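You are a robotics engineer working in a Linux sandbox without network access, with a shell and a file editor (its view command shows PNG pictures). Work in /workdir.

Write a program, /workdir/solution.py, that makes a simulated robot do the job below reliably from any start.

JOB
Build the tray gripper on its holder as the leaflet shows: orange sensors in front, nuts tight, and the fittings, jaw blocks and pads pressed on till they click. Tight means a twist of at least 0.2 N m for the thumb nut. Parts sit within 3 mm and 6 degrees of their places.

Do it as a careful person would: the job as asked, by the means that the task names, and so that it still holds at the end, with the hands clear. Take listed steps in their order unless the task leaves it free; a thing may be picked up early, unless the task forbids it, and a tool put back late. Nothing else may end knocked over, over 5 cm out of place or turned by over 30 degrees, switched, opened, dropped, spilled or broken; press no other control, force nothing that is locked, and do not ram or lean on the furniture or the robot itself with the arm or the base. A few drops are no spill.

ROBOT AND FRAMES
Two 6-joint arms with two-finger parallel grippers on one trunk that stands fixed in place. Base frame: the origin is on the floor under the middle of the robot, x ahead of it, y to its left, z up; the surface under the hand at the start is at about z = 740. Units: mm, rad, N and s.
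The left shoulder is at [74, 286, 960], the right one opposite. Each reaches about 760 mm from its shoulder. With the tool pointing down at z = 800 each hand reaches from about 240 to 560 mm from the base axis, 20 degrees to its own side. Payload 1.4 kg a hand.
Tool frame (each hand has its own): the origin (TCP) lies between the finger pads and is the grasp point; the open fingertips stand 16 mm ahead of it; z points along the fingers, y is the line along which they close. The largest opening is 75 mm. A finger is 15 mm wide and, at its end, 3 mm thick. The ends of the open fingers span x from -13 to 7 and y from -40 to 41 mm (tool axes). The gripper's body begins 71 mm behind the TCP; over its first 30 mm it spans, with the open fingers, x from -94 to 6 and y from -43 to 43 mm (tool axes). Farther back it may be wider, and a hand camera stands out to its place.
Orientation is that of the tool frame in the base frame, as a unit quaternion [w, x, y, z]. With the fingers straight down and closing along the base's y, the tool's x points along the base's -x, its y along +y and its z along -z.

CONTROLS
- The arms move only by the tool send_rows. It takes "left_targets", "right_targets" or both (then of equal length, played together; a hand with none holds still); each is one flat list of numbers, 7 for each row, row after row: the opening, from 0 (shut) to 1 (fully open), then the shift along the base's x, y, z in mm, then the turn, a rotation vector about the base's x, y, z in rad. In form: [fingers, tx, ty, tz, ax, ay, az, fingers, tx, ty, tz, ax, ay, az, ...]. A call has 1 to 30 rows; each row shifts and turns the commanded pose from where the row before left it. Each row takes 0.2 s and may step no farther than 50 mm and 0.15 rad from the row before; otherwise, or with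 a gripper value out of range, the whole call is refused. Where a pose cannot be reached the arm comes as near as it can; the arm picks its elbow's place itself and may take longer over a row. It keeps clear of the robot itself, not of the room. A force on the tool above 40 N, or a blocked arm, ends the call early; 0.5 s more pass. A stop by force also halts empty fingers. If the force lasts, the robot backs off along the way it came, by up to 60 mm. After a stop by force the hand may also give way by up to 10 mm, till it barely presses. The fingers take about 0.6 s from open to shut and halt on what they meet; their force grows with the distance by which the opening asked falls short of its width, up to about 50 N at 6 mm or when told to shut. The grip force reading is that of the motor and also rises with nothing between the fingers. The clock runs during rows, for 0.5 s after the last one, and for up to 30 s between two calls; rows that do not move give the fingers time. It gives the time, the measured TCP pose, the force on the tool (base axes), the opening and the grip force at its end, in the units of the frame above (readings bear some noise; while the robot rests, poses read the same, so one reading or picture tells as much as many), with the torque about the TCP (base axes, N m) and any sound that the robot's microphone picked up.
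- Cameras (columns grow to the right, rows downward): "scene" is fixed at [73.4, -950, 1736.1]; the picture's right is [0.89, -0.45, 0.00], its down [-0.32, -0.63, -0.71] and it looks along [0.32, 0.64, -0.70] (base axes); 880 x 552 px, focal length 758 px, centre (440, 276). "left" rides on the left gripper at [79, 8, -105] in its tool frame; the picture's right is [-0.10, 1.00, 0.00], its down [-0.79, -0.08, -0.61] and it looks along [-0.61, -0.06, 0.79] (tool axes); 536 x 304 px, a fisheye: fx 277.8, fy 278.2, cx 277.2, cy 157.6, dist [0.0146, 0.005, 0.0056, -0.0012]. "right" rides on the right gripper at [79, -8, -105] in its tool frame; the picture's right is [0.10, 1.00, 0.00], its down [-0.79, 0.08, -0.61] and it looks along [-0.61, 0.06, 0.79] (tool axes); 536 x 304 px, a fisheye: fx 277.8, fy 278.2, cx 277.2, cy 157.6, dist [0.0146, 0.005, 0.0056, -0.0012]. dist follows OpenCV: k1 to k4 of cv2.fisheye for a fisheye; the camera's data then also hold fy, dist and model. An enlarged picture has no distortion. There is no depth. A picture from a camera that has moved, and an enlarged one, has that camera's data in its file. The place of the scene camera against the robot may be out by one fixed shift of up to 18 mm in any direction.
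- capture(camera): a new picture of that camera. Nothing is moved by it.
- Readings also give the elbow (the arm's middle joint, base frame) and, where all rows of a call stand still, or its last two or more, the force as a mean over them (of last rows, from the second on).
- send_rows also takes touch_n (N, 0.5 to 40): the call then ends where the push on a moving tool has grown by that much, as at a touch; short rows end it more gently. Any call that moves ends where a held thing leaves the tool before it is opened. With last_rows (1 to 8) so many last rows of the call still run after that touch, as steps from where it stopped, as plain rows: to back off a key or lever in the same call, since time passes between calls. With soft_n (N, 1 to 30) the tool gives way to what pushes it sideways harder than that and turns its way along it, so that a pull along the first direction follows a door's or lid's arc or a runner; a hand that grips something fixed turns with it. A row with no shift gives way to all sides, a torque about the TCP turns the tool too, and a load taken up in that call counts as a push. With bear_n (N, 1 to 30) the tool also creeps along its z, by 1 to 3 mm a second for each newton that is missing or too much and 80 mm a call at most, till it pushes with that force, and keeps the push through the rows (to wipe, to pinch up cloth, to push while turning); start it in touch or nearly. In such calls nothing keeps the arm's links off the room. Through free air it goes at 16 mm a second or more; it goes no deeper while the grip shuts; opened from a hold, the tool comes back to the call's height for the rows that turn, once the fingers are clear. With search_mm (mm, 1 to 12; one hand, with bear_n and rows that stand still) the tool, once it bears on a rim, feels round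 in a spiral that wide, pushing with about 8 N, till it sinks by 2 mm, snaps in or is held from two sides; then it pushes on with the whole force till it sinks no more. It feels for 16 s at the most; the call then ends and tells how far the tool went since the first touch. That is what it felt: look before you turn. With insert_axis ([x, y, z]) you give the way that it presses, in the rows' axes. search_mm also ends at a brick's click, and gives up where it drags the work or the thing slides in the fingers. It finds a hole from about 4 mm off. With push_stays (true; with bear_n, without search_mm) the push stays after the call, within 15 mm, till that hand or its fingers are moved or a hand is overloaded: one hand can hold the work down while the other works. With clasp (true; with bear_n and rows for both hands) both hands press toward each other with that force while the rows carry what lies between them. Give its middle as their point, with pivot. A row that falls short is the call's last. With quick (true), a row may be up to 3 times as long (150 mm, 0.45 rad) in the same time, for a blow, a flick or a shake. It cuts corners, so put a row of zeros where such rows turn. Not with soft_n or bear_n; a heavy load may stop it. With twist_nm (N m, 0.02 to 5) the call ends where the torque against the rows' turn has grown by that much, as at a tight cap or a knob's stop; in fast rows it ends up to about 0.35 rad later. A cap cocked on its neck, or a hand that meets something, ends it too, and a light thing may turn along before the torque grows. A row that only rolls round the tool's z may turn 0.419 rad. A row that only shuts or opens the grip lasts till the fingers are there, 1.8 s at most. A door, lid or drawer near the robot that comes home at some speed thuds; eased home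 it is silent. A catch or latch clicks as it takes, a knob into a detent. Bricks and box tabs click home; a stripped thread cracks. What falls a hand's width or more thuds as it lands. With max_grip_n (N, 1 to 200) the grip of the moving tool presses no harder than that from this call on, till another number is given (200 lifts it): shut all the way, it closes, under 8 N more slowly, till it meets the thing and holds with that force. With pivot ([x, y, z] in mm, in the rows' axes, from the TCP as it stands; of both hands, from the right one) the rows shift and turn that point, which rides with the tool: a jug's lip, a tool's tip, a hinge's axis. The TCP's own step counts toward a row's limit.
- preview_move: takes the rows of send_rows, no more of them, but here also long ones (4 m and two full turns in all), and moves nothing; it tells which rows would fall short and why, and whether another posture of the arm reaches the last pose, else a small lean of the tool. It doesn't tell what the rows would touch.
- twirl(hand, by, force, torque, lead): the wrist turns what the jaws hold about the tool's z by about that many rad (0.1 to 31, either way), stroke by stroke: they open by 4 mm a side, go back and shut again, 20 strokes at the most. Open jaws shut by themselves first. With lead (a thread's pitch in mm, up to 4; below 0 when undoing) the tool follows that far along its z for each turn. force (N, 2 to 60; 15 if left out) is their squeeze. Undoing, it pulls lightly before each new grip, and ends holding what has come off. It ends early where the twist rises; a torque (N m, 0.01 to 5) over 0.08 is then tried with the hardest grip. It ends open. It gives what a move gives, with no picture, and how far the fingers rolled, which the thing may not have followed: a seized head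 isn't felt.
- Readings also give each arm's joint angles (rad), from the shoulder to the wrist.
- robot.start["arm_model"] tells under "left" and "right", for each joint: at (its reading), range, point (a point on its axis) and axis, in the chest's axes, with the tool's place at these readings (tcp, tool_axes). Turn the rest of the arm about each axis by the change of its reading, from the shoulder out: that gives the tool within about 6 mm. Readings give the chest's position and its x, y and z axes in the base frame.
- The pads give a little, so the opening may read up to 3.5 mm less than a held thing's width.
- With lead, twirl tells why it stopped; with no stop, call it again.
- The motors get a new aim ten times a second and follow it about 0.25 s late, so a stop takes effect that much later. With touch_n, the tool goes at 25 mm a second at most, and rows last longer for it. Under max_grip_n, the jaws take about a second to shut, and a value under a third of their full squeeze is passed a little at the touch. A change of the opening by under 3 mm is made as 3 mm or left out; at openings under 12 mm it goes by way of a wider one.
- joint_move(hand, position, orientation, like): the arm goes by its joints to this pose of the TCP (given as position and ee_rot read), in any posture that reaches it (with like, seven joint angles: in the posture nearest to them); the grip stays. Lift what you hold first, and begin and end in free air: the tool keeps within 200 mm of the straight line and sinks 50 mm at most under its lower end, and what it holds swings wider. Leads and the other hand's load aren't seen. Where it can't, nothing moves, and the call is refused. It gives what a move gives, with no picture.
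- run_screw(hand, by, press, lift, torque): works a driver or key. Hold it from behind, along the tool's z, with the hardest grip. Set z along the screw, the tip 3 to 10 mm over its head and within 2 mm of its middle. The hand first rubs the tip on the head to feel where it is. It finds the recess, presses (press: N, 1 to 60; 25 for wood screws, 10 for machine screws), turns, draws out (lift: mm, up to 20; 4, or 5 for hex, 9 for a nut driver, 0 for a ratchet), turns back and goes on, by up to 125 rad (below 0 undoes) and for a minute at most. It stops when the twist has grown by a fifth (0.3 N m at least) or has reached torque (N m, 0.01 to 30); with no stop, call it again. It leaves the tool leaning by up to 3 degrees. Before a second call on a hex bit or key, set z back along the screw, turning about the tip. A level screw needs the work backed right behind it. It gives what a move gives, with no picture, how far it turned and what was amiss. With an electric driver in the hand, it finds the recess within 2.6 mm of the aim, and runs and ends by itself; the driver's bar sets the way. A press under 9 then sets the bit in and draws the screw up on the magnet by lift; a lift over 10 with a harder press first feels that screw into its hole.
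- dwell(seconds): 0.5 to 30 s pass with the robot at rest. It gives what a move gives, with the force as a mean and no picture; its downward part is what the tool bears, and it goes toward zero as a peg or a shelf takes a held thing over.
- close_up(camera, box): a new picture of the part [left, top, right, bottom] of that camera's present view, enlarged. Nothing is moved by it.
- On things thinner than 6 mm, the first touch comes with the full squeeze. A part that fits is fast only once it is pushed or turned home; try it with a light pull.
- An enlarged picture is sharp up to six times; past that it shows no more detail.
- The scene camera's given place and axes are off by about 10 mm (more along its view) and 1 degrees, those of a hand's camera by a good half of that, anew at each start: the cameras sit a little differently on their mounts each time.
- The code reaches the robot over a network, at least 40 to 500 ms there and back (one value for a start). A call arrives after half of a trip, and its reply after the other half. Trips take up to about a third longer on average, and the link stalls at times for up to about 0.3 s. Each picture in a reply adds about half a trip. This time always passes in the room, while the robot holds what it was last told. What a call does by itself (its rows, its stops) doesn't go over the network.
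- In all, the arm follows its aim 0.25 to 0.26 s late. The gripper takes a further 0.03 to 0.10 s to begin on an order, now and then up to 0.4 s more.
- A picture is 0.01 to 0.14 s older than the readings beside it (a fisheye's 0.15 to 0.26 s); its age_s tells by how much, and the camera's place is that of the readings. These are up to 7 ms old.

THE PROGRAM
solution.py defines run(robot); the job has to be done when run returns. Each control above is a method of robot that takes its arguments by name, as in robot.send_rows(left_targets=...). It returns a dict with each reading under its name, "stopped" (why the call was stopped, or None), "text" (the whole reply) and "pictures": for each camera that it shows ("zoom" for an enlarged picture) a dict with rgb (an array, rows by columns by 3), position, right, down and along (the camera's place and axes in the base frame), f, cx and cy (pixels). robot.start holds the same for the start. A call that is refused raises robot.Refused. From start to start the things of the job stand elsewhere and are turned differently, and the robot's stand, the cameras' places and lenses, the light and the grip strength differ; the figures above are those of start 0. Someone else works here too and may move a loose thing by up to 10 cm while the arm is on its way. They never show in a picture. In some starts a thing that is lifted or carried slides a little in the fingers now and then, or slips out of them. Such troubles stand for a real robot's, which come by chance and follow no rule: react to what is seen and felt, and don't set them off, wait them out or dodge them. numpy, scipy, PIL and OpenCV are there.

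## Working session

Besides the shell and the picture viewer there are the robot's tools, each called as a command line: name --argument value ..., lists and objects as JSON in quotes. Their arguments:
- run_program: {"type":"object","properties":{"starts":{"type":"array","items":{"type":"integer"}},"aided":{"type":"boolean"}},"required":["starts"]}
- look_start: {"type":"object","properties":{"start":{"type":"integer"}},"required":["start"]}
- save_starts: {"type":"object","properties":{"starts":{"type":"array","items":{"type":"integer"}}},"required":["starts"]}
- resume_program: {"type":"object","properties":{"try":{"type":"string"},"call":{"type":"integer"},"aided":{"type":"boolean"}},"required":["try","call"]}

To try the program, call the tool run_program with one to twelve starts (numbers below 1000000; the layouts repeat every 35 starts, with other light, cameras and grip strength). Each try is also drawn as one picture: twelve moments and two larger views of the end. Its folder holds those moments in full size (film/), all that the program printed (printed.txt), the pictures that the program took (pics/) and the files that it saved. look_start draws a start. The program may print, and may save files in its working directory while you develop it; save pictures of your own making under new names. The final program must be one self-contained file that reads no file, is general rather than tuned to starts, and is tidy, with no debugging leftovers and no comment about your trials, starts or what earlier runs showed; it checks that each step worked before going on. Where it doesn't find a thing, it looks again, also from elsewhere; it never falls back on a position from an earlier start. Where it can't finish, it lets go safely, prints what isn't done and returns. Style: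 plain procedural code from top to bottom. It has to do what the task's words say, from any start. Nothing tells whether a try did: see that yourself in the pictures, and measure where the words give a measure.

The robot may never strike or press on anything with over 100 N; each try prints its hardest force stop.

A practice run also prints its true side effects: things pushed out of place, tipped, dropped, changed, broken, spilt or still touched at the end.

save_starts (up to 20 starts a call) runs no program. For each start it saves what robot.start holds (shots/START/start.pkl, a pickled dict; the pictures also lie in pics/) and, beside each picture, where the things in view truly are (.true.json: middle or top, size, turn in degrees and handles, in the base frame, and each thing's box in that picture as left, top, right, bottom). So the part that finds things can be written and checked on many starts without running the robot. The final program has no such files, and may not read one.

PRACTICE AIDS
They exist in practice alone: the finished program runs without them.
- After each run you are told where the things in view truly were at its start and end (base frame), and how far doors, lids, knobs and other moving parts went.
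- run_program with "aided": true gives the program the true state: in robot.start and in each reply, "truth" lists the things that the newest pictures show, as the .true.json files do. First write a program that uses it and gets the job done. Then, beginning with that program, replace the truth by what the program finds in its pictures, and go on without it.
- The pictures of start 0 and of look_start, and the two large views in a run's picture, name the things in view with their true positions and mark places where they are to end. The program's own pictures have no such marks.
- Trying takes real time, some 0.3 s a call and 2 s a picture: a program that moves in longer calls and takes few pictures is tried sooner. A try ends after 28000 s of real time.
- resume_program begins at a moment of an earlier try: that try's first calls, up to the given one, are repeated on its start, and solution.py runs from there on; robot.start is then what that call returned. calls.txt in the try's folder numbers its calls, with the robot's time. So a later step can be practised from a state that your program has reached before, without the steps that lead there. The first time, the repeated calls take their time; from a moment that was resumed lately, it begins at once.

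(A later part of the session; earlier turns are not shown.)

```bash
cd /workdir && ls && ls src dev runs && wc -l src/*.py
```

```text
build.py
dev
pics
runs
shots
snaps
solution.py
src
start0
surv
tmp
dev:
KEEP
col.py
dim.py
e1.py
e2.py
e3.py
ed.py
exp1.py
exp2.py
exp_base.py
hook.py
ik0.py
kin0.py
lay.py
leaf.py
lg.sh
m_fing.py
m_grip.py
m_holder.py
m_kin.py
m_kin2.py
m_kin3.py
m_parts.py
mont.py
off.py
ov.py
pics.py
pk.py
sm.py
sol.py
t1.py
td.py
tp.py
tv.py
v0.py
x.py
z.py

runs:
002_start0
003_start0
004_start0
005_start0
005_start5
006_start12
006_start15
006_start3
007_start0
007_start9
008_start0
009_start0
010_start0
011_start0
012_start0
013_start0
014_start0
015_start0
016_start0
017_start1
017_start2
018_start10
018_start11
018_start3
018_start4
018_start5
018_start6
018_start7
018_start8
018_start9
019_start2
019_start3
020_start4
020_start5
020_start6
020_start9

src:
10_frames.py
20_shapes.py
25_parts.py
30_arm.py
40_filter.py
50_vision.py
60_plan.py
70_motion.py
80_work.py
90_run.py
   105 src/10_frames.py
   206 src/20_shapes.py
   100 src/25_parts.py
    59 src/30_arm.py
   164 src/40_filter.py
   468 src/50_vision.py
   329 src/60_plan.py
   245 src/70_motion.py
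   371 src/80_work.py
    83 src/90_run.py
  2130 total
```

```bash
cd /workdir && cat src/10_frames.py src/20_shapes.py src/25_parts.py
```

```text
"""Builds the tray gripper on its holder, in the order of the leaflet.

The hand cameras find every thing by fitting its shape to the edges and colours of a picture.
One Kalman filter holds the places of all things and the errors of both arms and cameras.
A planner picks the arm and the grip for each part, and sets the part down to take it anew
where no single grip serves. Units are mm, rad, N and s; frames are 4 x 4 matrices.
"""
import cv2
import numpy as np
from scipy.spatial import ConvexHull
from scipy.spatial.transform import Rotation

TABLE = 740.0
HANDS = ("left", "right")
X, Y, Z = np.eye(3)
DEG = np.pi / 180

world = {}  # all that is known at present; filled by begin()


# ---------------------------------------------------------------------------------- frames

def length(v):
    return np.sqrt(np.sum(np.square(v), axis=-1))


def unit(v):
    return v / (length(v)[..., None] + 1e-12)


def turn(v):
    """The rotation matrices of rotation vectors."""
    v = np.asarray(v, float)
    return cv2.Rodrigues(v)[0] if v.ndim == 1 else Rotation.from_rotvec(v).as_matrix()


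def turn_vector(R):
    return Rotation.from_matrix(R).as_rotvec()


def frame(R=np.eye(3), p=(0, 0, 0)):
    R, p = np.asarray(R, float), np.asarray(p, float)
    T = np.zeros(np.broadcast_shapes(R.shape[:-2], p.shape[:-1]) + (4, 4))
    T[..., :3, :3], T[..., :3, 3], T[..., 3, 3] = R, p, 1
    return T


def shift(p):
    return frame(p=p)


def about(axis, angle):
    return frame(turn(np.multiply.outer(angle, axis)))


def inverse(T):
    R = np.swapaxes(T[..., :3, :3], -1, -2)
    return frame(R, -(R @ T[..., :3, 3:])[..., 0])


def apply(T, points):
    points = np.asarray(points, float)
    origin = T[..., :3, 3] if points.ndim == 1 else T[..., None, :3, 3]
    return points @ np.swapaxes(T[..., :3, :3], -1, -2) + origin


def twist(x):
    """The frame of a small shift and turn, given as six numbers."""
    return frame(turn(x[..., 3:]), x[..., :3])


def untwist(T):
    return np.concatenate([T[..., :3, 3], turn_vector(T[..., :3, :3])], axis=-1)


def adjoint(T):
    """Carries twists from the frame T to the frame that T is given in."""
    R, A = T[:3, :3], np.zeros((6, 6))
    A[:3, :3], A[3:, 3:], A[:3, 3:] = R, R, np.cross(T[:3, 3], R.T).T
    return A


def spread(point, along, around):
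    """The covariance of a frame that may shift, and turn (in degrees) about one of its points."""
    A = adjoint(shift(point))
    sigma = np.r_[np.broadcast_to(along, 3), np.broadcast_to(around, 3) * DEG]
    return A @ np.diag(sigma ** 2) @ A.T


def between(start, end, count):
    """That many frames on the straight way from start to end."""
    shares = np.arange(1., count + 1)[:, None] / count
    spin = turn_vector(end[:3, :3] @ start[:3, :3].T)
    return frame(turn(shares * spin) @ start[:3, :3], start[:3, 3] + shares * (end[:3, 3] - start[:3, 3]))


def angle_between(T, U):
    return length(turn_vector(np.swapaxes(T[..., :3, :3], -1, -2) @ U[..., :3, :3]))


def square_frame(R, p):
    u, _, vt = np.linalg.svd(R)
    return frame(u @ vt, p)


# ---------------------------------------------------------------------------------- shapes
# A piece of a shape has convex solids (corner points), edges (point, direction and the normals
# of the two faces), rods (foot, top and radius; their outline depends on the view) and patches
# (point, normal and colour). Bare metal mirrors the table, so it has a colour only on top.

GREEN, GREY, DARK, LIGHT, BLUE, YELLOW, ORANGE, RED, METAL, PLAIN = range(10)


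def solid(corners):
    return {"solids": [np.array(corners, float)]}


def edge(a, b, normal, other=None):
    a, b = np.array(a, float), np.array(b, float)
    count = int(max(2, min(length(b - a) / 1.5, 10), length(b - a) / 7))
    faces = [*unit(b - a), *normal, *(normal if other is None else other)]
    return {"edges": [[*(a + (b - a) * (i + .5) / count), *faces] for i in range(count)]}


def ring(centre, radius, normal=Z, colour=None, rim=False):
    """A circle on a face: a hole, a disc, or with rim the end of a rod."""
    u = unit(np.cross(normal, Y if abs(normal[0]) > .9 else X))
    angles = (np.arange(20 if radius > 6 else 14) + .5) * 2 * np.pi / (20 if radius > 6 else 14)
    outs = np.outer(np.cos(angles), u) + np.outer(np.sin(angles), np.cross(normal, u))
    edges = [[*(centre + radius * o), *np.cross(normal, o), *normal, *(o if rim else normal)] for o in outs]
    patches = [[*(centre + .45 * radius * o), *normal, colour] for o in outs[::4] if colour is not None]
    return {"edges": edges, "patches": patches, "discs": [[*centre, radius]] if not rim else []}


def box(low, high, colour=PLAIN, edges=True):
    ends, piece = np.array([low, high], float), {"edges": [], "patches": []}
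    size = ends[1] - ends[0]
    gap = max(3, np.sqrt(size @ np.roll(size, 1) / 70))
    for a in range(3):
        b, c = (a + 1) % 3, (a + 2) % 3
        grid = [ends[0, k] + size[k] * (np.arange(n) + .5) / n for k in (b, c) for n in [max(1, round(size[k] / gap))]]
        for i in (0, 1):
            normal = np.eye(3)[a] * (2 * i - 1)
            piece["patches"] += [[*np.roll([ends[i, a], u, v], a), *normal, colour] for u in grid[0] for v in grid[1]]
            for j in (0, 1) if edges else ():
                p, q = (np.roll([ends[i, a], ends[j, b], ends[k, c]], a) for k in (0, 1))
                piece["edges"] += edge(p, q, normal, np.eye(3)[b] * (2 * j - 1))["edges"]
    return {**piece, **solid([[x, y, z] for x in ends[:, 0] for y in ends[:, 1] for z in ends[:, 2]])}


def rod(foot, radius, height, colour, rims=(0, 1), sides=16):
    """An upright cylinder; with six sides a hexagon, which shows no outline."""
    foot = np.array(foot, float)
    outs = about(Z, np.arange(sides) * 2 * np.pi / sides)[:, :3, 0]
    levels = max(1, round(height / 4))
    piece = solid([foot + radius * o + h * Z for o in outs for h in (0, height)])
    piece["patches"] = [[*(foot + radius * o + (i + .5) / levels * height * Z), *o, colour]
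                        for o in outs[::2 if sides > 12 else 1] for i in range(levels)]
    piece["edges"] = [e for i in rims for e in ring(foot + i * height * Z, radius, (2 * i - 1) * Z, rim=True)["edges"]]
    piece["rods"] = [[*foot, *(foot + height * Z), radius]] if sides > 6 and height > 2 else []
    return piece


def stem(radius, height, tip=1.2):
    """A bare pin with a chamfered tip at the origin."""
    return [rod((0, 0, tip), radius, height - tip, METAL, (0,)), rod((0, 0, 0), radius - 1.2, tip, PLAIN, (), 6)]


def face(centre, inner, outer, normal, colour):
    """Colour patches on a flat ring."""
    outs = about(Z, np.arange(8) * np.pi / 4)[:, :3, 0]
    return {"patches": [[*(centre + (inner + (outer - inner) * k) * o), *normal, colour] for o in outs for k in (.3, .7)]}


def moved(piece, T):
    R, out = T[:3, :3], {"solids": [apply(T, corners) for corners in piece.get("solids", [])]}
    for key, places, directions in (("edges", [0], [3, 6, 9]), ("patches", [0], [3]), ("rods", [0, 3], []), ("discs", [0], [])):
        rows = np.array(piece.get(key, []), float)
        for i in places + directions if len(rows) else []:
            rows[:, i:i + 3] = rows[:, i:i + 3] @ R.T + (T[:3, 3] if i in places else 0)
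        out[key] = list(rows)
    return out


def planes_of(corners):
    planes = ConvexHull(corners).equations
    return planes[np.unique(planes.round(3) + 0., axis=0, return_index=True)[1]]


def shape(*pieces):
    """Joins pieces to one shape, ready for use."""
    out = {"solids": [s for piece in pieces for s in piece.get("solids", [])]}
    for key, width in (("edges", 12), ("patches", 7), ("rods", 7), ("discs", 4)):
        out[key] = np.array([row for piece in pieces for row in piece.get(key, [])], float).reshape(-1, width)
    out["planes"] = [planes_of(corners) for corners in out["solids"]]
    points, keep = out["patches"][:, :3], np.ones(len(out["patches"]), bool)
    for disc in out["discs"]:
        distance = length(points - disc[:3])
        keep &= (distance > disc[3] + .5) | np.isclose(distance, .45 * disc[3])
    for planes in out["planes"]:
        keep &= depth_outside(planes, points + .5 * out["patches"][:, 3:6]) > 0
    out["patches"] = out["patches"][keep]
    out["corners"], out["boxes"] = np.vstack(out["solids"]), [(c.min(0), c.max(0)) for c in out["solids"]]
    out["low"], out["high"] = out["corners"].min(0), out["corners"].max(0)
    out["middle"], out["radius"] = (out["low"] + out["high"]) / 2, length(out["high"] - out["low"]) / 2
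    return out


def depth_outside(planes, points):
    return (points @ planes[:, :3].T + planes[:, 3]).max(-1)


def both(make):
    return [piece for side in (-1, 1) for piece in make(side)]


def tabs(axis, reach):
    """The two low tabs by which a fixture is screwed to the table."""
    ends = np.array([[reach, -13, 0], [reach + 23, 13, 6]])[:, [axis, 1 - axis, 2]]
    return [moved(box(*ends, edges=False), about(Z, angle)) for angle in (0, np.pi)]


def plate_shape():
    outline = [(-30, 0), (30, 0), (32, 2), (32, 108), (30, 110), (-30, 110), (-32, 108), (-32, 2)]
    pieces = [solid([(x, y, z) for x, z in outline for y in (-2, 2)]),
              {"patches": box((-30, -2, 0), (30, 2, 110), METAL)["patches"]}]
    for side in (-1, 1):
        y, normal = 2 * side, side * Y
        for (a, b), (c, d), other in zip(outline[::2], outline[1::2], (-Z, X, Z, -X)):
            pieces.append(edge((a, y, b), (c, y, d), normal, other))
        for s in (-1, 1):
            pieces += [edge((s * x, y, 38), (s * x, y, 79), normal) for x in (4.95, 23.2)]
            pieces += [edge((s * 10.5, y, z), (s * 17.5, y, z), normal) for z in (32.1, 84.3)]
    return shape(*pieces)


def nut_shape():
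    corners = about(Z, (np.arange(12) + .5) * np.pi / 6)[:, :3, 0] * 13
    pieces = [solid([c + z * Z for c in corners for z in (4.9, 15)]), rod((0, 0, 0), 8, 4.9, YELLOW, (0,)),
              ring(15 * Z, 3.3), ring(0 * Z, 3.3, -Z), face(15 * Z, 4, 12.5, Z, YELLOW), face(4.9 * Z, 8, 12.5, -Z, YELLOW),
              {"rods": [[0, 0, 4.9, 0, 0, 15, 12.85]]}]
    for a, b in zip(corners, np.roll(corners, 1, axis=0)):
        out = unit(a + b)
        pieces += [edge(a + z * Z, b + z * Z, normal, out) for z, normal in ((4.9, -Z), (15, Z))]
        pieces.append({"patches": [[*((a + b) / 2 + 10 * Z), *out, YELLOW]]})
    return shape(*pieces)


SHAPES = {
    "holder": shape(
        box((-54.6, -79.7, .6), (54.6, 79.7, 7.4), GREY), box((-27, -55, 7.4), (27, 55, 40), METAL),
        {"patches": [[-27, y, z, -1, 0, 0, YELLOW] for y in range(-36, 37, 6) for z in (18, 30)]},
        *both(lambda s: [rod((0, 42 * s, 40), 2.9, 54.3, PLAIN, (0,)), ring(np.r_[0, 42 * s, 95.5], 2),
                         ring(np.r_[15, 13 * s, 40], 4.3, Z, DARK)])),
    "rack": shape(box((-44, -96, 0), (44, 96, 18), LIGHT), *tabs(1, 96),
                  *both(lambda s: [ring(np.r_[24 * s, y, 18], 4.4) for y in (-72, -24, 24, 72)])),
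    "stand": shape(box((-43, -41, 0), (43, 41, 24), LIGHT), *tabs(0, 43)),
    "block": shape(box((-11, -30, 0), (11, 30, 34), LIGHT), *tabs(0, 11)),
    "leaflet": shape(
        solid([(x, y, z) for y in (-210, 210) for x, z in ((0, 0), (0, 5), (149, 262), (260, 0))]),
        edge((0, -210, 5), (0, 210, 5), (-.87, 0, .5)),
        *both(lambda s: [edge((0, 210 * s, 5), (58, 210 * s, 105), (-.87, 0, .5))]),
        {"patches": [[.577 * z - 4, y, z, -.87, 0, .5, LIGHT] for y in range(-195, 196, 26) for z in (11, 40)]
         + [[-10, y, 0, *Z, GREEN] for y in range(-195, 196, 18)]
         + [[x, y, 0, *Z, GREEN] for y in (-224, 224) for x in range(0, 30, 6)]}),
    "dowel": shape(rod((0, 0, 1.35), 4, 27.9, METAL), rod((0, 0, 0), 2.7, 30.6, PLAIN, (), 6),
                   ring(30.6 * Z, 2.7, Z, METAL), ring(0 * Z, 2.7, -Z, METAL)),
    "adapter": shape(box((-26, -55, 0), (26, 55, 10), DARK),
                     *both(lambda s: [ring(np.r_[x, y * s, z], r, normal) for x, y, r in ((0, 42, 3.44), (15, 13, 4.3))
                                      for z, normal in ((10, Z), (0, -Z))])),
    "head": shape(box((-26, -90, 0), (26, 90, 32), METAL),
                  *both(lambda s: [ring(np.r_[0, 42 * s, 32], 3.35, Z, DARK), ring(np.r_[-6, 14 * s, 32], 4.12),
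                                   ring(np.r_[0, 42 * s, 0], 3.35, -Z, DARK), ring(np.r_[15, 13 * s, 0], 4.3, -Z)]),
                  *both(lambda s: both(lambda t: [rod((15 * t, 75 * s, 32), 2.9, 8, PLAIN, (0,), 8),
                                                  ring(np.r_[15 * t, 75 * s, 41], 1.85)]))),
    "nut": nut_shape(),
    "fitting": shape(*stem(4, 12), rod((0, 0, 12), 8.5, 9, PLAIN, (), 6),
                     rod((0, 0, 21), 6.9, 10.2, METAL, ()), rod((0, 0, 31.2), 7.45, 2.6, BLUE),
                     ring(34.3 * Z, 3.9, Z, DARK), face(34.3 * Z, 4.2, 7, Z, BLUE)),
    "jaw": shape(box((-58, -12, 0), (58, 12, 32), BLUE),
                 *both(lambda s: [ring(np.r_[47 * s, 0, 32], 4.35), ring(np.r_[0, 12 * s, 22], 2.75, s * Y),
                                  ring(np.r_[15 * s, 0, 0], 3.2, -Z),
                                  edge((-32.6, 2.53 * s, 32), (32.6, 2.53 * s, 32), Z),
                                  edge((32.6 * s, -2.5, 32), (32.6 * s, 2.5, 32), Z)])),
    "buffer": shape(*stem(4, 13), rod((0, 0, 13), 8, 1.5, PLAIN, ()), rod((0, 0, 14.5), 8, 16, DARK),
                    rod((0, 0, 30.5), 5.5, 2.5, DARK, (1,), 6), face(33 * Z, 0, 5.5, Z, DARK)),
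    "sensor": shape(*stem(4, 13), rod((0, 0, 13), 8.1, 4, PLAIN, (), 6),
                    rod((0, 0, 17), 6.4, 29.2, ORANGE), ring(47.1 * Z, 5.3), ring(47.3 * Z, 3.96, Z, DARK)),
    "plate": plate_shape(),
    "pin": shape(*stem(2.5, 25.4, 1.6), rod((0, 0, 25.4), 7, 14.1, RED), rod((0, 0, 39.5), 5.5, 1.5, RED, (1,), 6),
                 face(41 * Z, 0, 5.5, Z, RED), face(25 * Z, 3, 7, -Z, RED)),
    "pad": shape(box((-37, -8, 0), (37, 8, 18.6), LIGHT), *both(lambda s: [edge((-32, 2.3 * s, 0), (32, 2.3 * s, 0), -Z)])),
}
SHELF = shape(box((-120, -430, 700), (178, 430, 865)))

# A finger, level by level: z, the x of its back edge and its thickness. Its front is at x = 6.
FINGER = np.array([(16, -6, 2.4), (13, -10, 2.8), (-15, -32, 8.6), (-36, -57, 17), (-48, -97, 21.5), (-64, -97, 23.5)])


def hand_shape(gap):
    """The gripper in the tool frame, with the finger edges that its own camera sees."""
    pieces = [box((-98, -46, -88), (7, 46, -63), edges=False), rod((-44, 0, -200), 32, 112, PLAIN, ())]
    for side in (-1, 1):
        corners = np.array([[[x, side * (gap / 2 + y), z] for x in (back, 6) for y in (0, thick)] for z, back, thick in FINGER])
        pieces += [solid(corners[i:j].reshape(-1, 3)) for i, j in ((0, 3), (2, 4), (3, 6))]
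        lines = [((6, 2.74, 13), (6, 6.3, -8)), ((6, 8.6, -16), (6, 20.5, -45))]
        lines += [((-3, 0, 16), (3, 0, 16)), ((-10, 0, 13), (-31, 0, -15))] if gap > 40 else []
        pieces += [edge(*((x, side * (gap / 2 + y), z) for x, y, z in line), (.7, 0, -.7)) for line in lines]
    return shape(*pieces)


# ---------------------------------------------------------------------------------- parts
# Every part goes in along its own -z. Per kind: how it can rest on the table, the colour that
# gives it away, its mass in kg, how many equal sides it has about z, how far it slides home,
# and where it is pinched: (point, closing axis, width, half sizes of the pinched face, cost).

def tipped(*degrees):
    return [about(Y, angle * DEG) for angle in degrees]


def rolled(*degrees):
    return [about(X, angle * DEG) for angle in degrees]


def level_pin(centre, side):
    """The frame of a lock pin whose knob starts at centre and points to that side."""
    return shift(centre) @ about(X, -side * np.pi / 2) @ shift(-25 * Z)


ROUND = 24
KINDS = {
    "holder": dict(rests=tipped(0), colour=YELLOW),
    "rack": dict(rests=tipped(0), colour=ORANGE),
    "block": dict(rests=tipped(0), colour=RED),
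    "leaflet": dict(rests=tipped(0), colour=LIGHT),
    "stand": dict(rests=tipped(0), colour=LIGHT),
    "head": dict(rests=tipped(0, 90, -90, 180) + rolled(90), colour=LIGHT, mass=.7, sides=1, travel=45.5,
                 pinches=[((0, y, 20), X, 52, (0, 40, 11), abs(y) / 12) for y in (0, -45, 45)]
                 + [((0, y, 16), Z, 32, (24, 14, 0), 3) for y in (-52, 52)]),
    "adapter": dict(rests=tipped(0), colour=DARK, mass=.15, sides=1, travel=55.5,
                    pinches=[((0, y, 6), X, 52, (0, 25, 4), abs(y) / 20) for y in (0, -30, 30)]),
    "jaw": dict(rests=rolled(0, 90) + tipped(90), colour=BLUE, mass=.15, sides=2, travel=9, resists=4,
                pinches=[((x, 0, z), Y, 24, (14, 0, 12), abs(x) / 15) for x, z in ((0, 20), (-44, 16), (44, 16))]
                + [((x, 0, 16), Z, 32, (12, 11, 0), 1 + abs(x) / 15) for x in (0, -46, 46)]),
    "nut": dict(rests=tipped(0, 180, 90), colour=YELLOW, mass=.03, sides=12, travel=13.5, resists=6, thread=6, play=(1, 1, 8),
                pinches=[((0, 0, 10), Y, 25.1, (3, 0, 5), 0)]),
    "pad": dict(rests=rolled(0, 90) + tipped(90), colour=LIGHT, mass=.02, sides=2, travel=10, resists=4,
                pinches=[((x, 0, 11), Y, 16, (12, 0, 7), abs(x) / 10) for x in (0, -24, 24)]
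                + [((x, 0, 9.4), Z, 18.6, (12, 7, 0), 2) for x in (0, -24, 24)]),
    "buffer": dict(rests=tipped(0, 90, 75, 180), colour=DARK, mass=.01, sides=ROUND, travel=13,
                   pinches=[((0, 0, 22.5), Y, 16, (0, 0, 7), 0)]),
    "sensor": dict(rests=tipped(92, 76, 0, 180), colour=ORANGE, mass=.02, sides=ROUND, travel=13,
                   pinches=[((0, 0, z), Y, 13, (0, 0, 9), (z - 29) / 30) for z in (29, 37)]),
    "fitting": dict(rests=tipped(90, 75, 0, 180), colour=BLUE, mass=.02, sides=ROUND, travel=12, resists=5,
                    pinches=[((0, 0, 28), Y, 14.9, (0, 0, 5.5), 0)]),
    "pin": dict(rests=tipped(90, 80, 180), colour=RED, mass=.01, sides=ROUND, travel=25,
                pinches=[((0, 0, 33), Y, 14, (0, 0, 6.5), 0)]),
    "plate": dict(rests=rolled(90), colour=LIGHT, mass=.07, sides=2, travel=20, play=(1.6, .5, .4),
                  pinches=[((x, 0, 97), Y, 4, (14, 0, 11), abs(x) / 20) for x in (0, -18, 18)]
                  + [((0, 0, z), X, 64, (0, 2, 20), 2) for z in (60, 88)]),
    "dowel": dict(rests=tipped(0, 90), colour=GREY, mass=.01, sides=ROUND, travel=12,
                  pinches=[((0, 0, 24), Y, 8, (0, 0, 5.5), 0)]),
}

# How a part may be set down on its way, and what the risk of that costs.
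LAYOVERS = {kind: list(zip(rests, prices)) for kind, rests, prices in (
    ("head", tipped(0, 90, -90) + rolled(90), (0, 3, 3, 6)), ("adapter", tipped(0), (0,)),
    ("jaw", rolled(0, 90) + tipped(90), (0, 0, 3)), ("pad", rolled(0, 90) + tipped(90), (0, 0, 5)),
    ("nut", tipped(0, 90, 102), (0, 6, 8)), ("plate", rolled(90), (6,)), ("dowel", tipped(0, 90), (1, 6)),
    ("buffer", tipped(0, 90, 110), (1, 4, 9)), ("sensor", tipped(92), (3,)),
    ("fitting", tipped(90, 110), (3, 9)), ("pin", tipped(90, 110), (2, 9)))}

# What the fixtures hold at first, in their own frames.
KIT = {
    "rack": [(kind, shift((x, y, z))) for kind, y, z in (("sensor", -24, 5), ("fitting", 24, 6)) for x in (-24, 24)],
    "stand": [("plate", shift((0, y, 4))) for y in (-22, 22)],
    "block": [("pin", level_pin((0, 30.8 * side, 23.7), side)) for side in (-1, 1)],
}
FIXTURES = ("holder", "rack", "block", "leaflet", "stand")
FILLED = {kind: shape(SHAPES[kind], *(moved(SHAPES[part], T) for part, T in KIT[kind])) for kind in KIT}

# The leaflet's steps: each part with its seat in the holder's frame (x to the back, y to the left),
# and the kind of thing that it sits on.
STEPS = (
    [("dowel", shift((15, y, 28)), "holder") for y in (-13, 13)]
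    + [("adapter", shift((0, 0, 40)), "holder"), ("head", shift((0, 0, 50)), "holder")]
    + [("nut", shift((0, y, 82)), "holder") for y in (-42, 42)]
    + [("fitting", shift((-6, y, 70)), "head") for y in (-14, 14)]
    + [("jaw", shift((0, y, 82)), "head") for y in (-75, 75)]
    + [("buffer", shift((47, y, 101)), "jaw") for y in (-75, 75)]
    + [("sensor", shift((-47, y, 101)), "jaw") for y in (-75, 75)]
    + [("plate", shift((0, y, 94)), "jaw") for y in (-75, 75)]
    + [("pin", level_pin((0, 87 * side, 104), side), "jaw") for side in (-1, 1)]
    + [("pad", shift((0, y, 194)), "plate") for y in (-75, 75)])

CLICKING = ("fitting", "jaw", "pad")
PRESSES = (15, 21, 27, 33)  # the forces by which they are pressed on, one after the other
PITCH = 1.  # of the studs' thread

# Half turns after which a part looks much the same.
FLIPS = {"head": (Z,), "adapter": (X, Y, Z), "jaw": (X,), "pad": (X,), "plate": (X,)}


def resting(kind, R, x=0., y=0.):
    """The frame of a thing that lies on the table, turned by R, with its middle over x, y."""
    body = SHAPES[kind]
    middle = R[:3, :3] @ (body["middle"] * (kind not in FIXTURES))
    lowest = 0 if kind in FIXTURES else (body["corners"] @ R[2, :3]).min()
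    return frame(R[:3, :3], (x - middle[0], y - middle[1], TABLE - lowest))
```

```bash
cd /workdir && cat src/30_arm.py src/40_filter.py
```

```text
# ---------------------------------------------------------------------------------- the arms
# Joint values: swing, upper arm from the vertical, elbow bend, wrist pitch, side tilt, roll.

BASE = {"left": np.array([60., 300., 960.]), "right": np.array([60., -300., 960.])}
UPPER_ARM, FOREARM, WRIST_LINK, FOREARM_KINK = 264., 252.3, 74., .2402
WRIST = np.array([-43.7, 0., -166.3])  # in the tool frame
LOWEST = np.array([-1.9, -.9, .2, -1.47, -1.45, -1.99])
HIGHEST = np.array([1.9, 1.9, 2.65, 1.47, 1.45, 1.99])
STIFFNESS = np.array([350, 520, 320, 28, 25, 15]) * 1e3  # N mm per rad

# An idle arm waits here, out of the way, with its camera on the holder.
PARKED = {"left": np.array([.82, -.15, 1.72, 1.28, -.87, 1.2]), "right": np.array([-.82, -.15, 1.72, 1.28, .87, -1.2])}


def joints_for(hand, T, bias=0.):
    """The joint values of tool frames, and how far their readings keep from the limits (below 0: out of reach)."""
    w, z = apply(T, WRIST) - BASE[hand], T[..., :3, 2]
    swing = np.arctan2(w[..., 1], w[..., 0])
    out = np.stack([np.cos(swing), np.sin(swing), 0 * swing], axis=-1)
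    side = np.cross(Z, out)
    lean = (z * side).sum(-1)
    pitch = np.arctan2((z * out).sum(-1), z[..., 2]) % (2 * np.pi)
    r = (w * out).sum(-1) - 20 - WRIST_LINK * np.sin(pitch)
    h = w[..., 2] - WRIST_LINK * np.cos(pitch)
    cosine = (r * r + h * h - UPPER_ARM ** 2 - FOREARM ** 2) / (2 * UPPER_ARM * FOREARM)
    bend = np.arccos(np.clip(cosine, -1, 1))
    upper = np.arctan2(r, h) - np.arctan2(FOREARM * np.sin(bend), UPPER_ARM + FOREARM * np.cos(bend))
    level = side - z * lean[..., None]
    roll = np.arctan2((level * T[..., :3, 0]).sum(-1), (level * T[..., :3, 1]).sum(-1))
    q = np.stack([swing, upper, bend, pitch - upper - bend - FOREARM_KINK, np.arcsin(np.clip(lean, -1, 1)), roll], axis=-1)
    return q, np.minimum(q - bias - LOWEST, HIGHEST - q + bias).min(-1)


def skeleton(hand, q):
    """The tool frames of joint values, with a point on each joint's axis and the axes."""
    swing, upper, bend, wrist, lean, roll = (q[..., i, None] for i in range(6))
    out = np.cos(swing) * X + np.sin(swing) * Y
    side = np.cross(Z, out)
    link = [np.sin(a) * out + np.cos(a) * Z for a in (upper, upper + bend, upper + bend + FOREARM_KINK + wrist)]
    shoulder = BASE[hand] + 20 * out
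    elbow = shoulder + UPPER_ARM * link[0]
    cuff = elbow + FOREARM * link[1]
    centre = cuff + WRIST_LINK * link[2]
    z = np.cos(lean) * link[2] + np.sin(lean) * side
    level = np.cos(lean) * side - np.sin(lean) * link[2]
    y = np.cos(roll) * level + np.sin(roll) * np.cross(z, level)
    R = np.stack([np.cross(y, z), y, z], axis=-1)
    points = np.stack([BASE[hand] + 0 * out, shoulder, elbow, cuff, centre, centre], axis=-2)
    axes = np.stack([Z + 0 * out, side, side, side, np.cross(link[2], side), z], axis=-2)
    return frame(R, centre - R @ WRIST), points, axes


def gravity_torques(T, points, axes, load):
    """The torque of the links' weight and of the load (kg) on each joint, in N m."""
    masses = (((points[1] + points[2]) / 2, 1.4, 2), ((points[2] + points[3]) / 2, 1., 3), (points[3], .45, 4),
              (points[4], .4, 5), (apply(T, (-40, 0, -100)), .9, 6), (T[:3, 3], load, 6))
    return sum((np.cross(p - points, -Z) * axes).sum(1) * mass * 9.81e-3 * (np.arange(6) < joints) for p, mass, joints in masses)


# ---------------------------------------------------------------------------------- the estimate
# world["x"] and world["P"] are the mean and covariance of all errors. An arm has, per joint, an
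# offset, a give under weight, a play by direction and a wobble that changes as it moves. A thing
# (a camera too) has a small twist on its frame, which is given in the frame of what it is on.
# world["odds"] tells how likely each point of TABLE_GRID is to hold a thing that is missing, and
# world["green"] how much more often than not the table's top was seen there.

TABLE_GRID = np.stack(np.meshgrid(np.arange(190, 811, 20.), np.arange(-640, 641, 20.), [TABLE + 9]), axis=-1).reshape(-1, 3)
WOBBLE = np.array([.05, .05, .06, .15, .15, .15]) * DEG
ARM_MEAN = np.r_[np.zeros(6), 0, .03, .02, .6, .3, .3, -.08, -.02, -.02, -.03, -.05, -.03, np.zeros(6)] * DEG
ARM_SIGMA = np.r_[np.r_[.8, .6, .6, 2, 2, 2, 0, .05, .06, .4, .5, .5, .05, .04, .04, .1, .1, .1] * DEG, WOBBLE]


def new_errors(mean, covariance):
    """Adds entries to the estimate and gives their slice."""
    n = len(world["x"])
    world["x"] = np.r_[world["x"], mean]
    world["P"] = np.pad(world["P"], (0, len(mean)))
    world["P"][n:, n:] = covariance
    return slice(n, len(world["x"]))


def new_thing(kind):
    return {"kind": kind, "at": new_errors(np.zeros(6), np.eye(6)), "on": None, "base": np.eye(4), "known": False, "done": False}


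def locate_hand(arm, read):
    """The true tool frame for a reading, and how it changes with the estimate."""
    _, points, axes = skeleton(arm["name"], joints_for(arm["name"], read)[0])
    load = KINDS[arm["holds"]["kind"]]["mass"] if arm["holds"] else 0
    factors = np.array([np.ones(6), gravity_torques(read, points, axes, load), arm["lag"], np.ones(6)])
    errors = (world["x"][arm["at"]].reshape(4, 6) * factors).sum(0)
    T, J = np.eye(4), np.zeros((6, len(world["x"])))
    J[:, arm["at"]] = np.tile(np.c_[np.cross(points, axes), axes].T, 4) * factors.ravel()
    for point, axis, error in zip(points, axes, errors):
        R = turn(axis * error)
        T = T @ frame(R, point - R @ point)
    return T @ read, J


def locate(thing):
    """The frame of an arm's tool or of a thing in the base frame, and how it changes with the estimate."""
    if thing is None:
        return np.eye(4), np.zeros((6, len(world["x"])))
    if thing["kind"] == "hand":
        return locate_hand(thing, thing["read"])
    T, J = locate(thing["on"])
    T = T @ thing["base"] @ twist(world["x"][thing["at"]])
    J[:, thing["at"]] += adjoint(T)
    return T, J


def pose(thing):
    return locate(thing)[0]


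def middle(thing):
    return apply(pose(thing), SHAPES[thing["kind"]]["middle"])


def relation(thing, other):
    """The frame of a thing in that of another, and how it changes (as a twist of the thing)."""
    (T, J), (U, K) = locate(thing), locate(other)
    return inverse(U) @ T, adjoint(inverse(T)) @ (J - K)


def reading_for(arm, T):
    """What the arm reads when its tool truly is at T."""
    read = T
    for _ in range(4):
        read = read @ inverse(locate_hand(arm, read)[0]) @ T
    return read


def put(thing, on, base, covariance):
    """Gives a thing a new place and forgets the old one."""
    at = thing["at"]
    thing.update(on=on, base=base, known=True)
    world["x"][at], world["P"][at], world["P"][:, at] = 0, 0, 0
    world["P"][at, at] = covariance


def attach(thing, on, spin=np.eye(4)):
    """Lets a thing ride on something else, from where it is; spin moves its frame within its own symmetry."""
    base, H = relation(thing, on)
    A = np.eye(len(world["x"]))
    A[thing["at"]] = adjoint(inverse(spin)) @ H
    world["P"] = A @ world["P"] @ A.T
    world["x"][thing["at"]] = 0
    thing.update(on=on, base=base @ spin)


def forget(thing):
    """Gives up a thing's place. It is most likely to be found near there."""
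    world["odds"] = np.exp(-.5 * (length((TABLE_GRID - middle(thing))[:, :2]) / 75) ** 2) + .004
    thing.update(known=False, on=None)


def loosen(thing, covariance):
    world["P"][thing["at"], thing["at"]] += covariance


def play(thing, along, around, point=None):
    """A covariance for a thing that shifts and turns about its middle, with the axes of the base frame."""
    A = adjoint(frame(pose(thing)[:3, :3].T, SHAPES[thing["kind"]]["middle"] if point is None else point))
    return without_spin(thing["kind"], A @ spread(np.zeros(3), along, around) @ A.T)


def without_spin(kind, covariance):
    keep = np.r_[np.ones(5), 1e-2 if KINDS[kind].get("sides") == ROUND else 1]
    return covariance * np.outer(keep, keep)


def wobble_of(arm):
    return slice(arm["at"].stop - 6, arm["at"].stop)


def shake(arm, amount, extra=0.):
    """After a move of that many rad, part of the wobble is new."""
    at, kept = wobble_of(arm), np.exp(-amount / .6)
    world["x"][at] *= kept
    world["P"][at] *= kept
    world["P"][:, at] *= kept
    world["P"][at, at] += np.diag(WOBBLE ** 2) * (1 - kept ** 2 + extra)


def correct(measure, weight, pull=0.):
    """Takes in a measurement: measure() gives values h and their change; they cost h.weight.h / 2 - pull.h."""
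    x, P = world["x"].copy(), world["P"]
    for _ in range(3):
        h, H = measure()
        gain = P @ H.T @ np.linalg.inv(np.eye(len(h)) + weight @ H @ P @ H.T)
        world["x"] = x + gain @ (pull - weight @ (h - H @ (world["x"] - x)))
    P = P - gain @ weight @ (H @ P)
    world["P"] = (P + P.T) / 2


def correct_relation(thing, other, T, weight, pull=0.):
    """Takes in that a thing is at T in the frame of another, in the directions that have weight."""
    def measure():
        U, H = relation(thing, other)
        return untwist(inverse(T) @ U), H
    correct(measure, weight, pull)


def within_table(points):
    """How far points are inside the table's edges, seen from above."""
    lines = ConvexHull(TABLE_GRID[world["green"] > 0, :2]).equations
    return -(points[..., :2] @ lines[:, :2].T + lines[:, 2]).max(-1)


def other_arm(arm):
    return world[HANDS[arm["name"] == "left"]]


def things(*kinds):
    return [t for t in world["things"] if t["known"] and (not kinds or t["kind"] in kinds)]


def bodies(but=()):
    """The shapes and frames of all that stands about."""
    return [(SHAPES[t["kind"]], pose(t)) for t in things() if not any(t is b for b in but)] + [(SHELF, np.eye(4))]
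```

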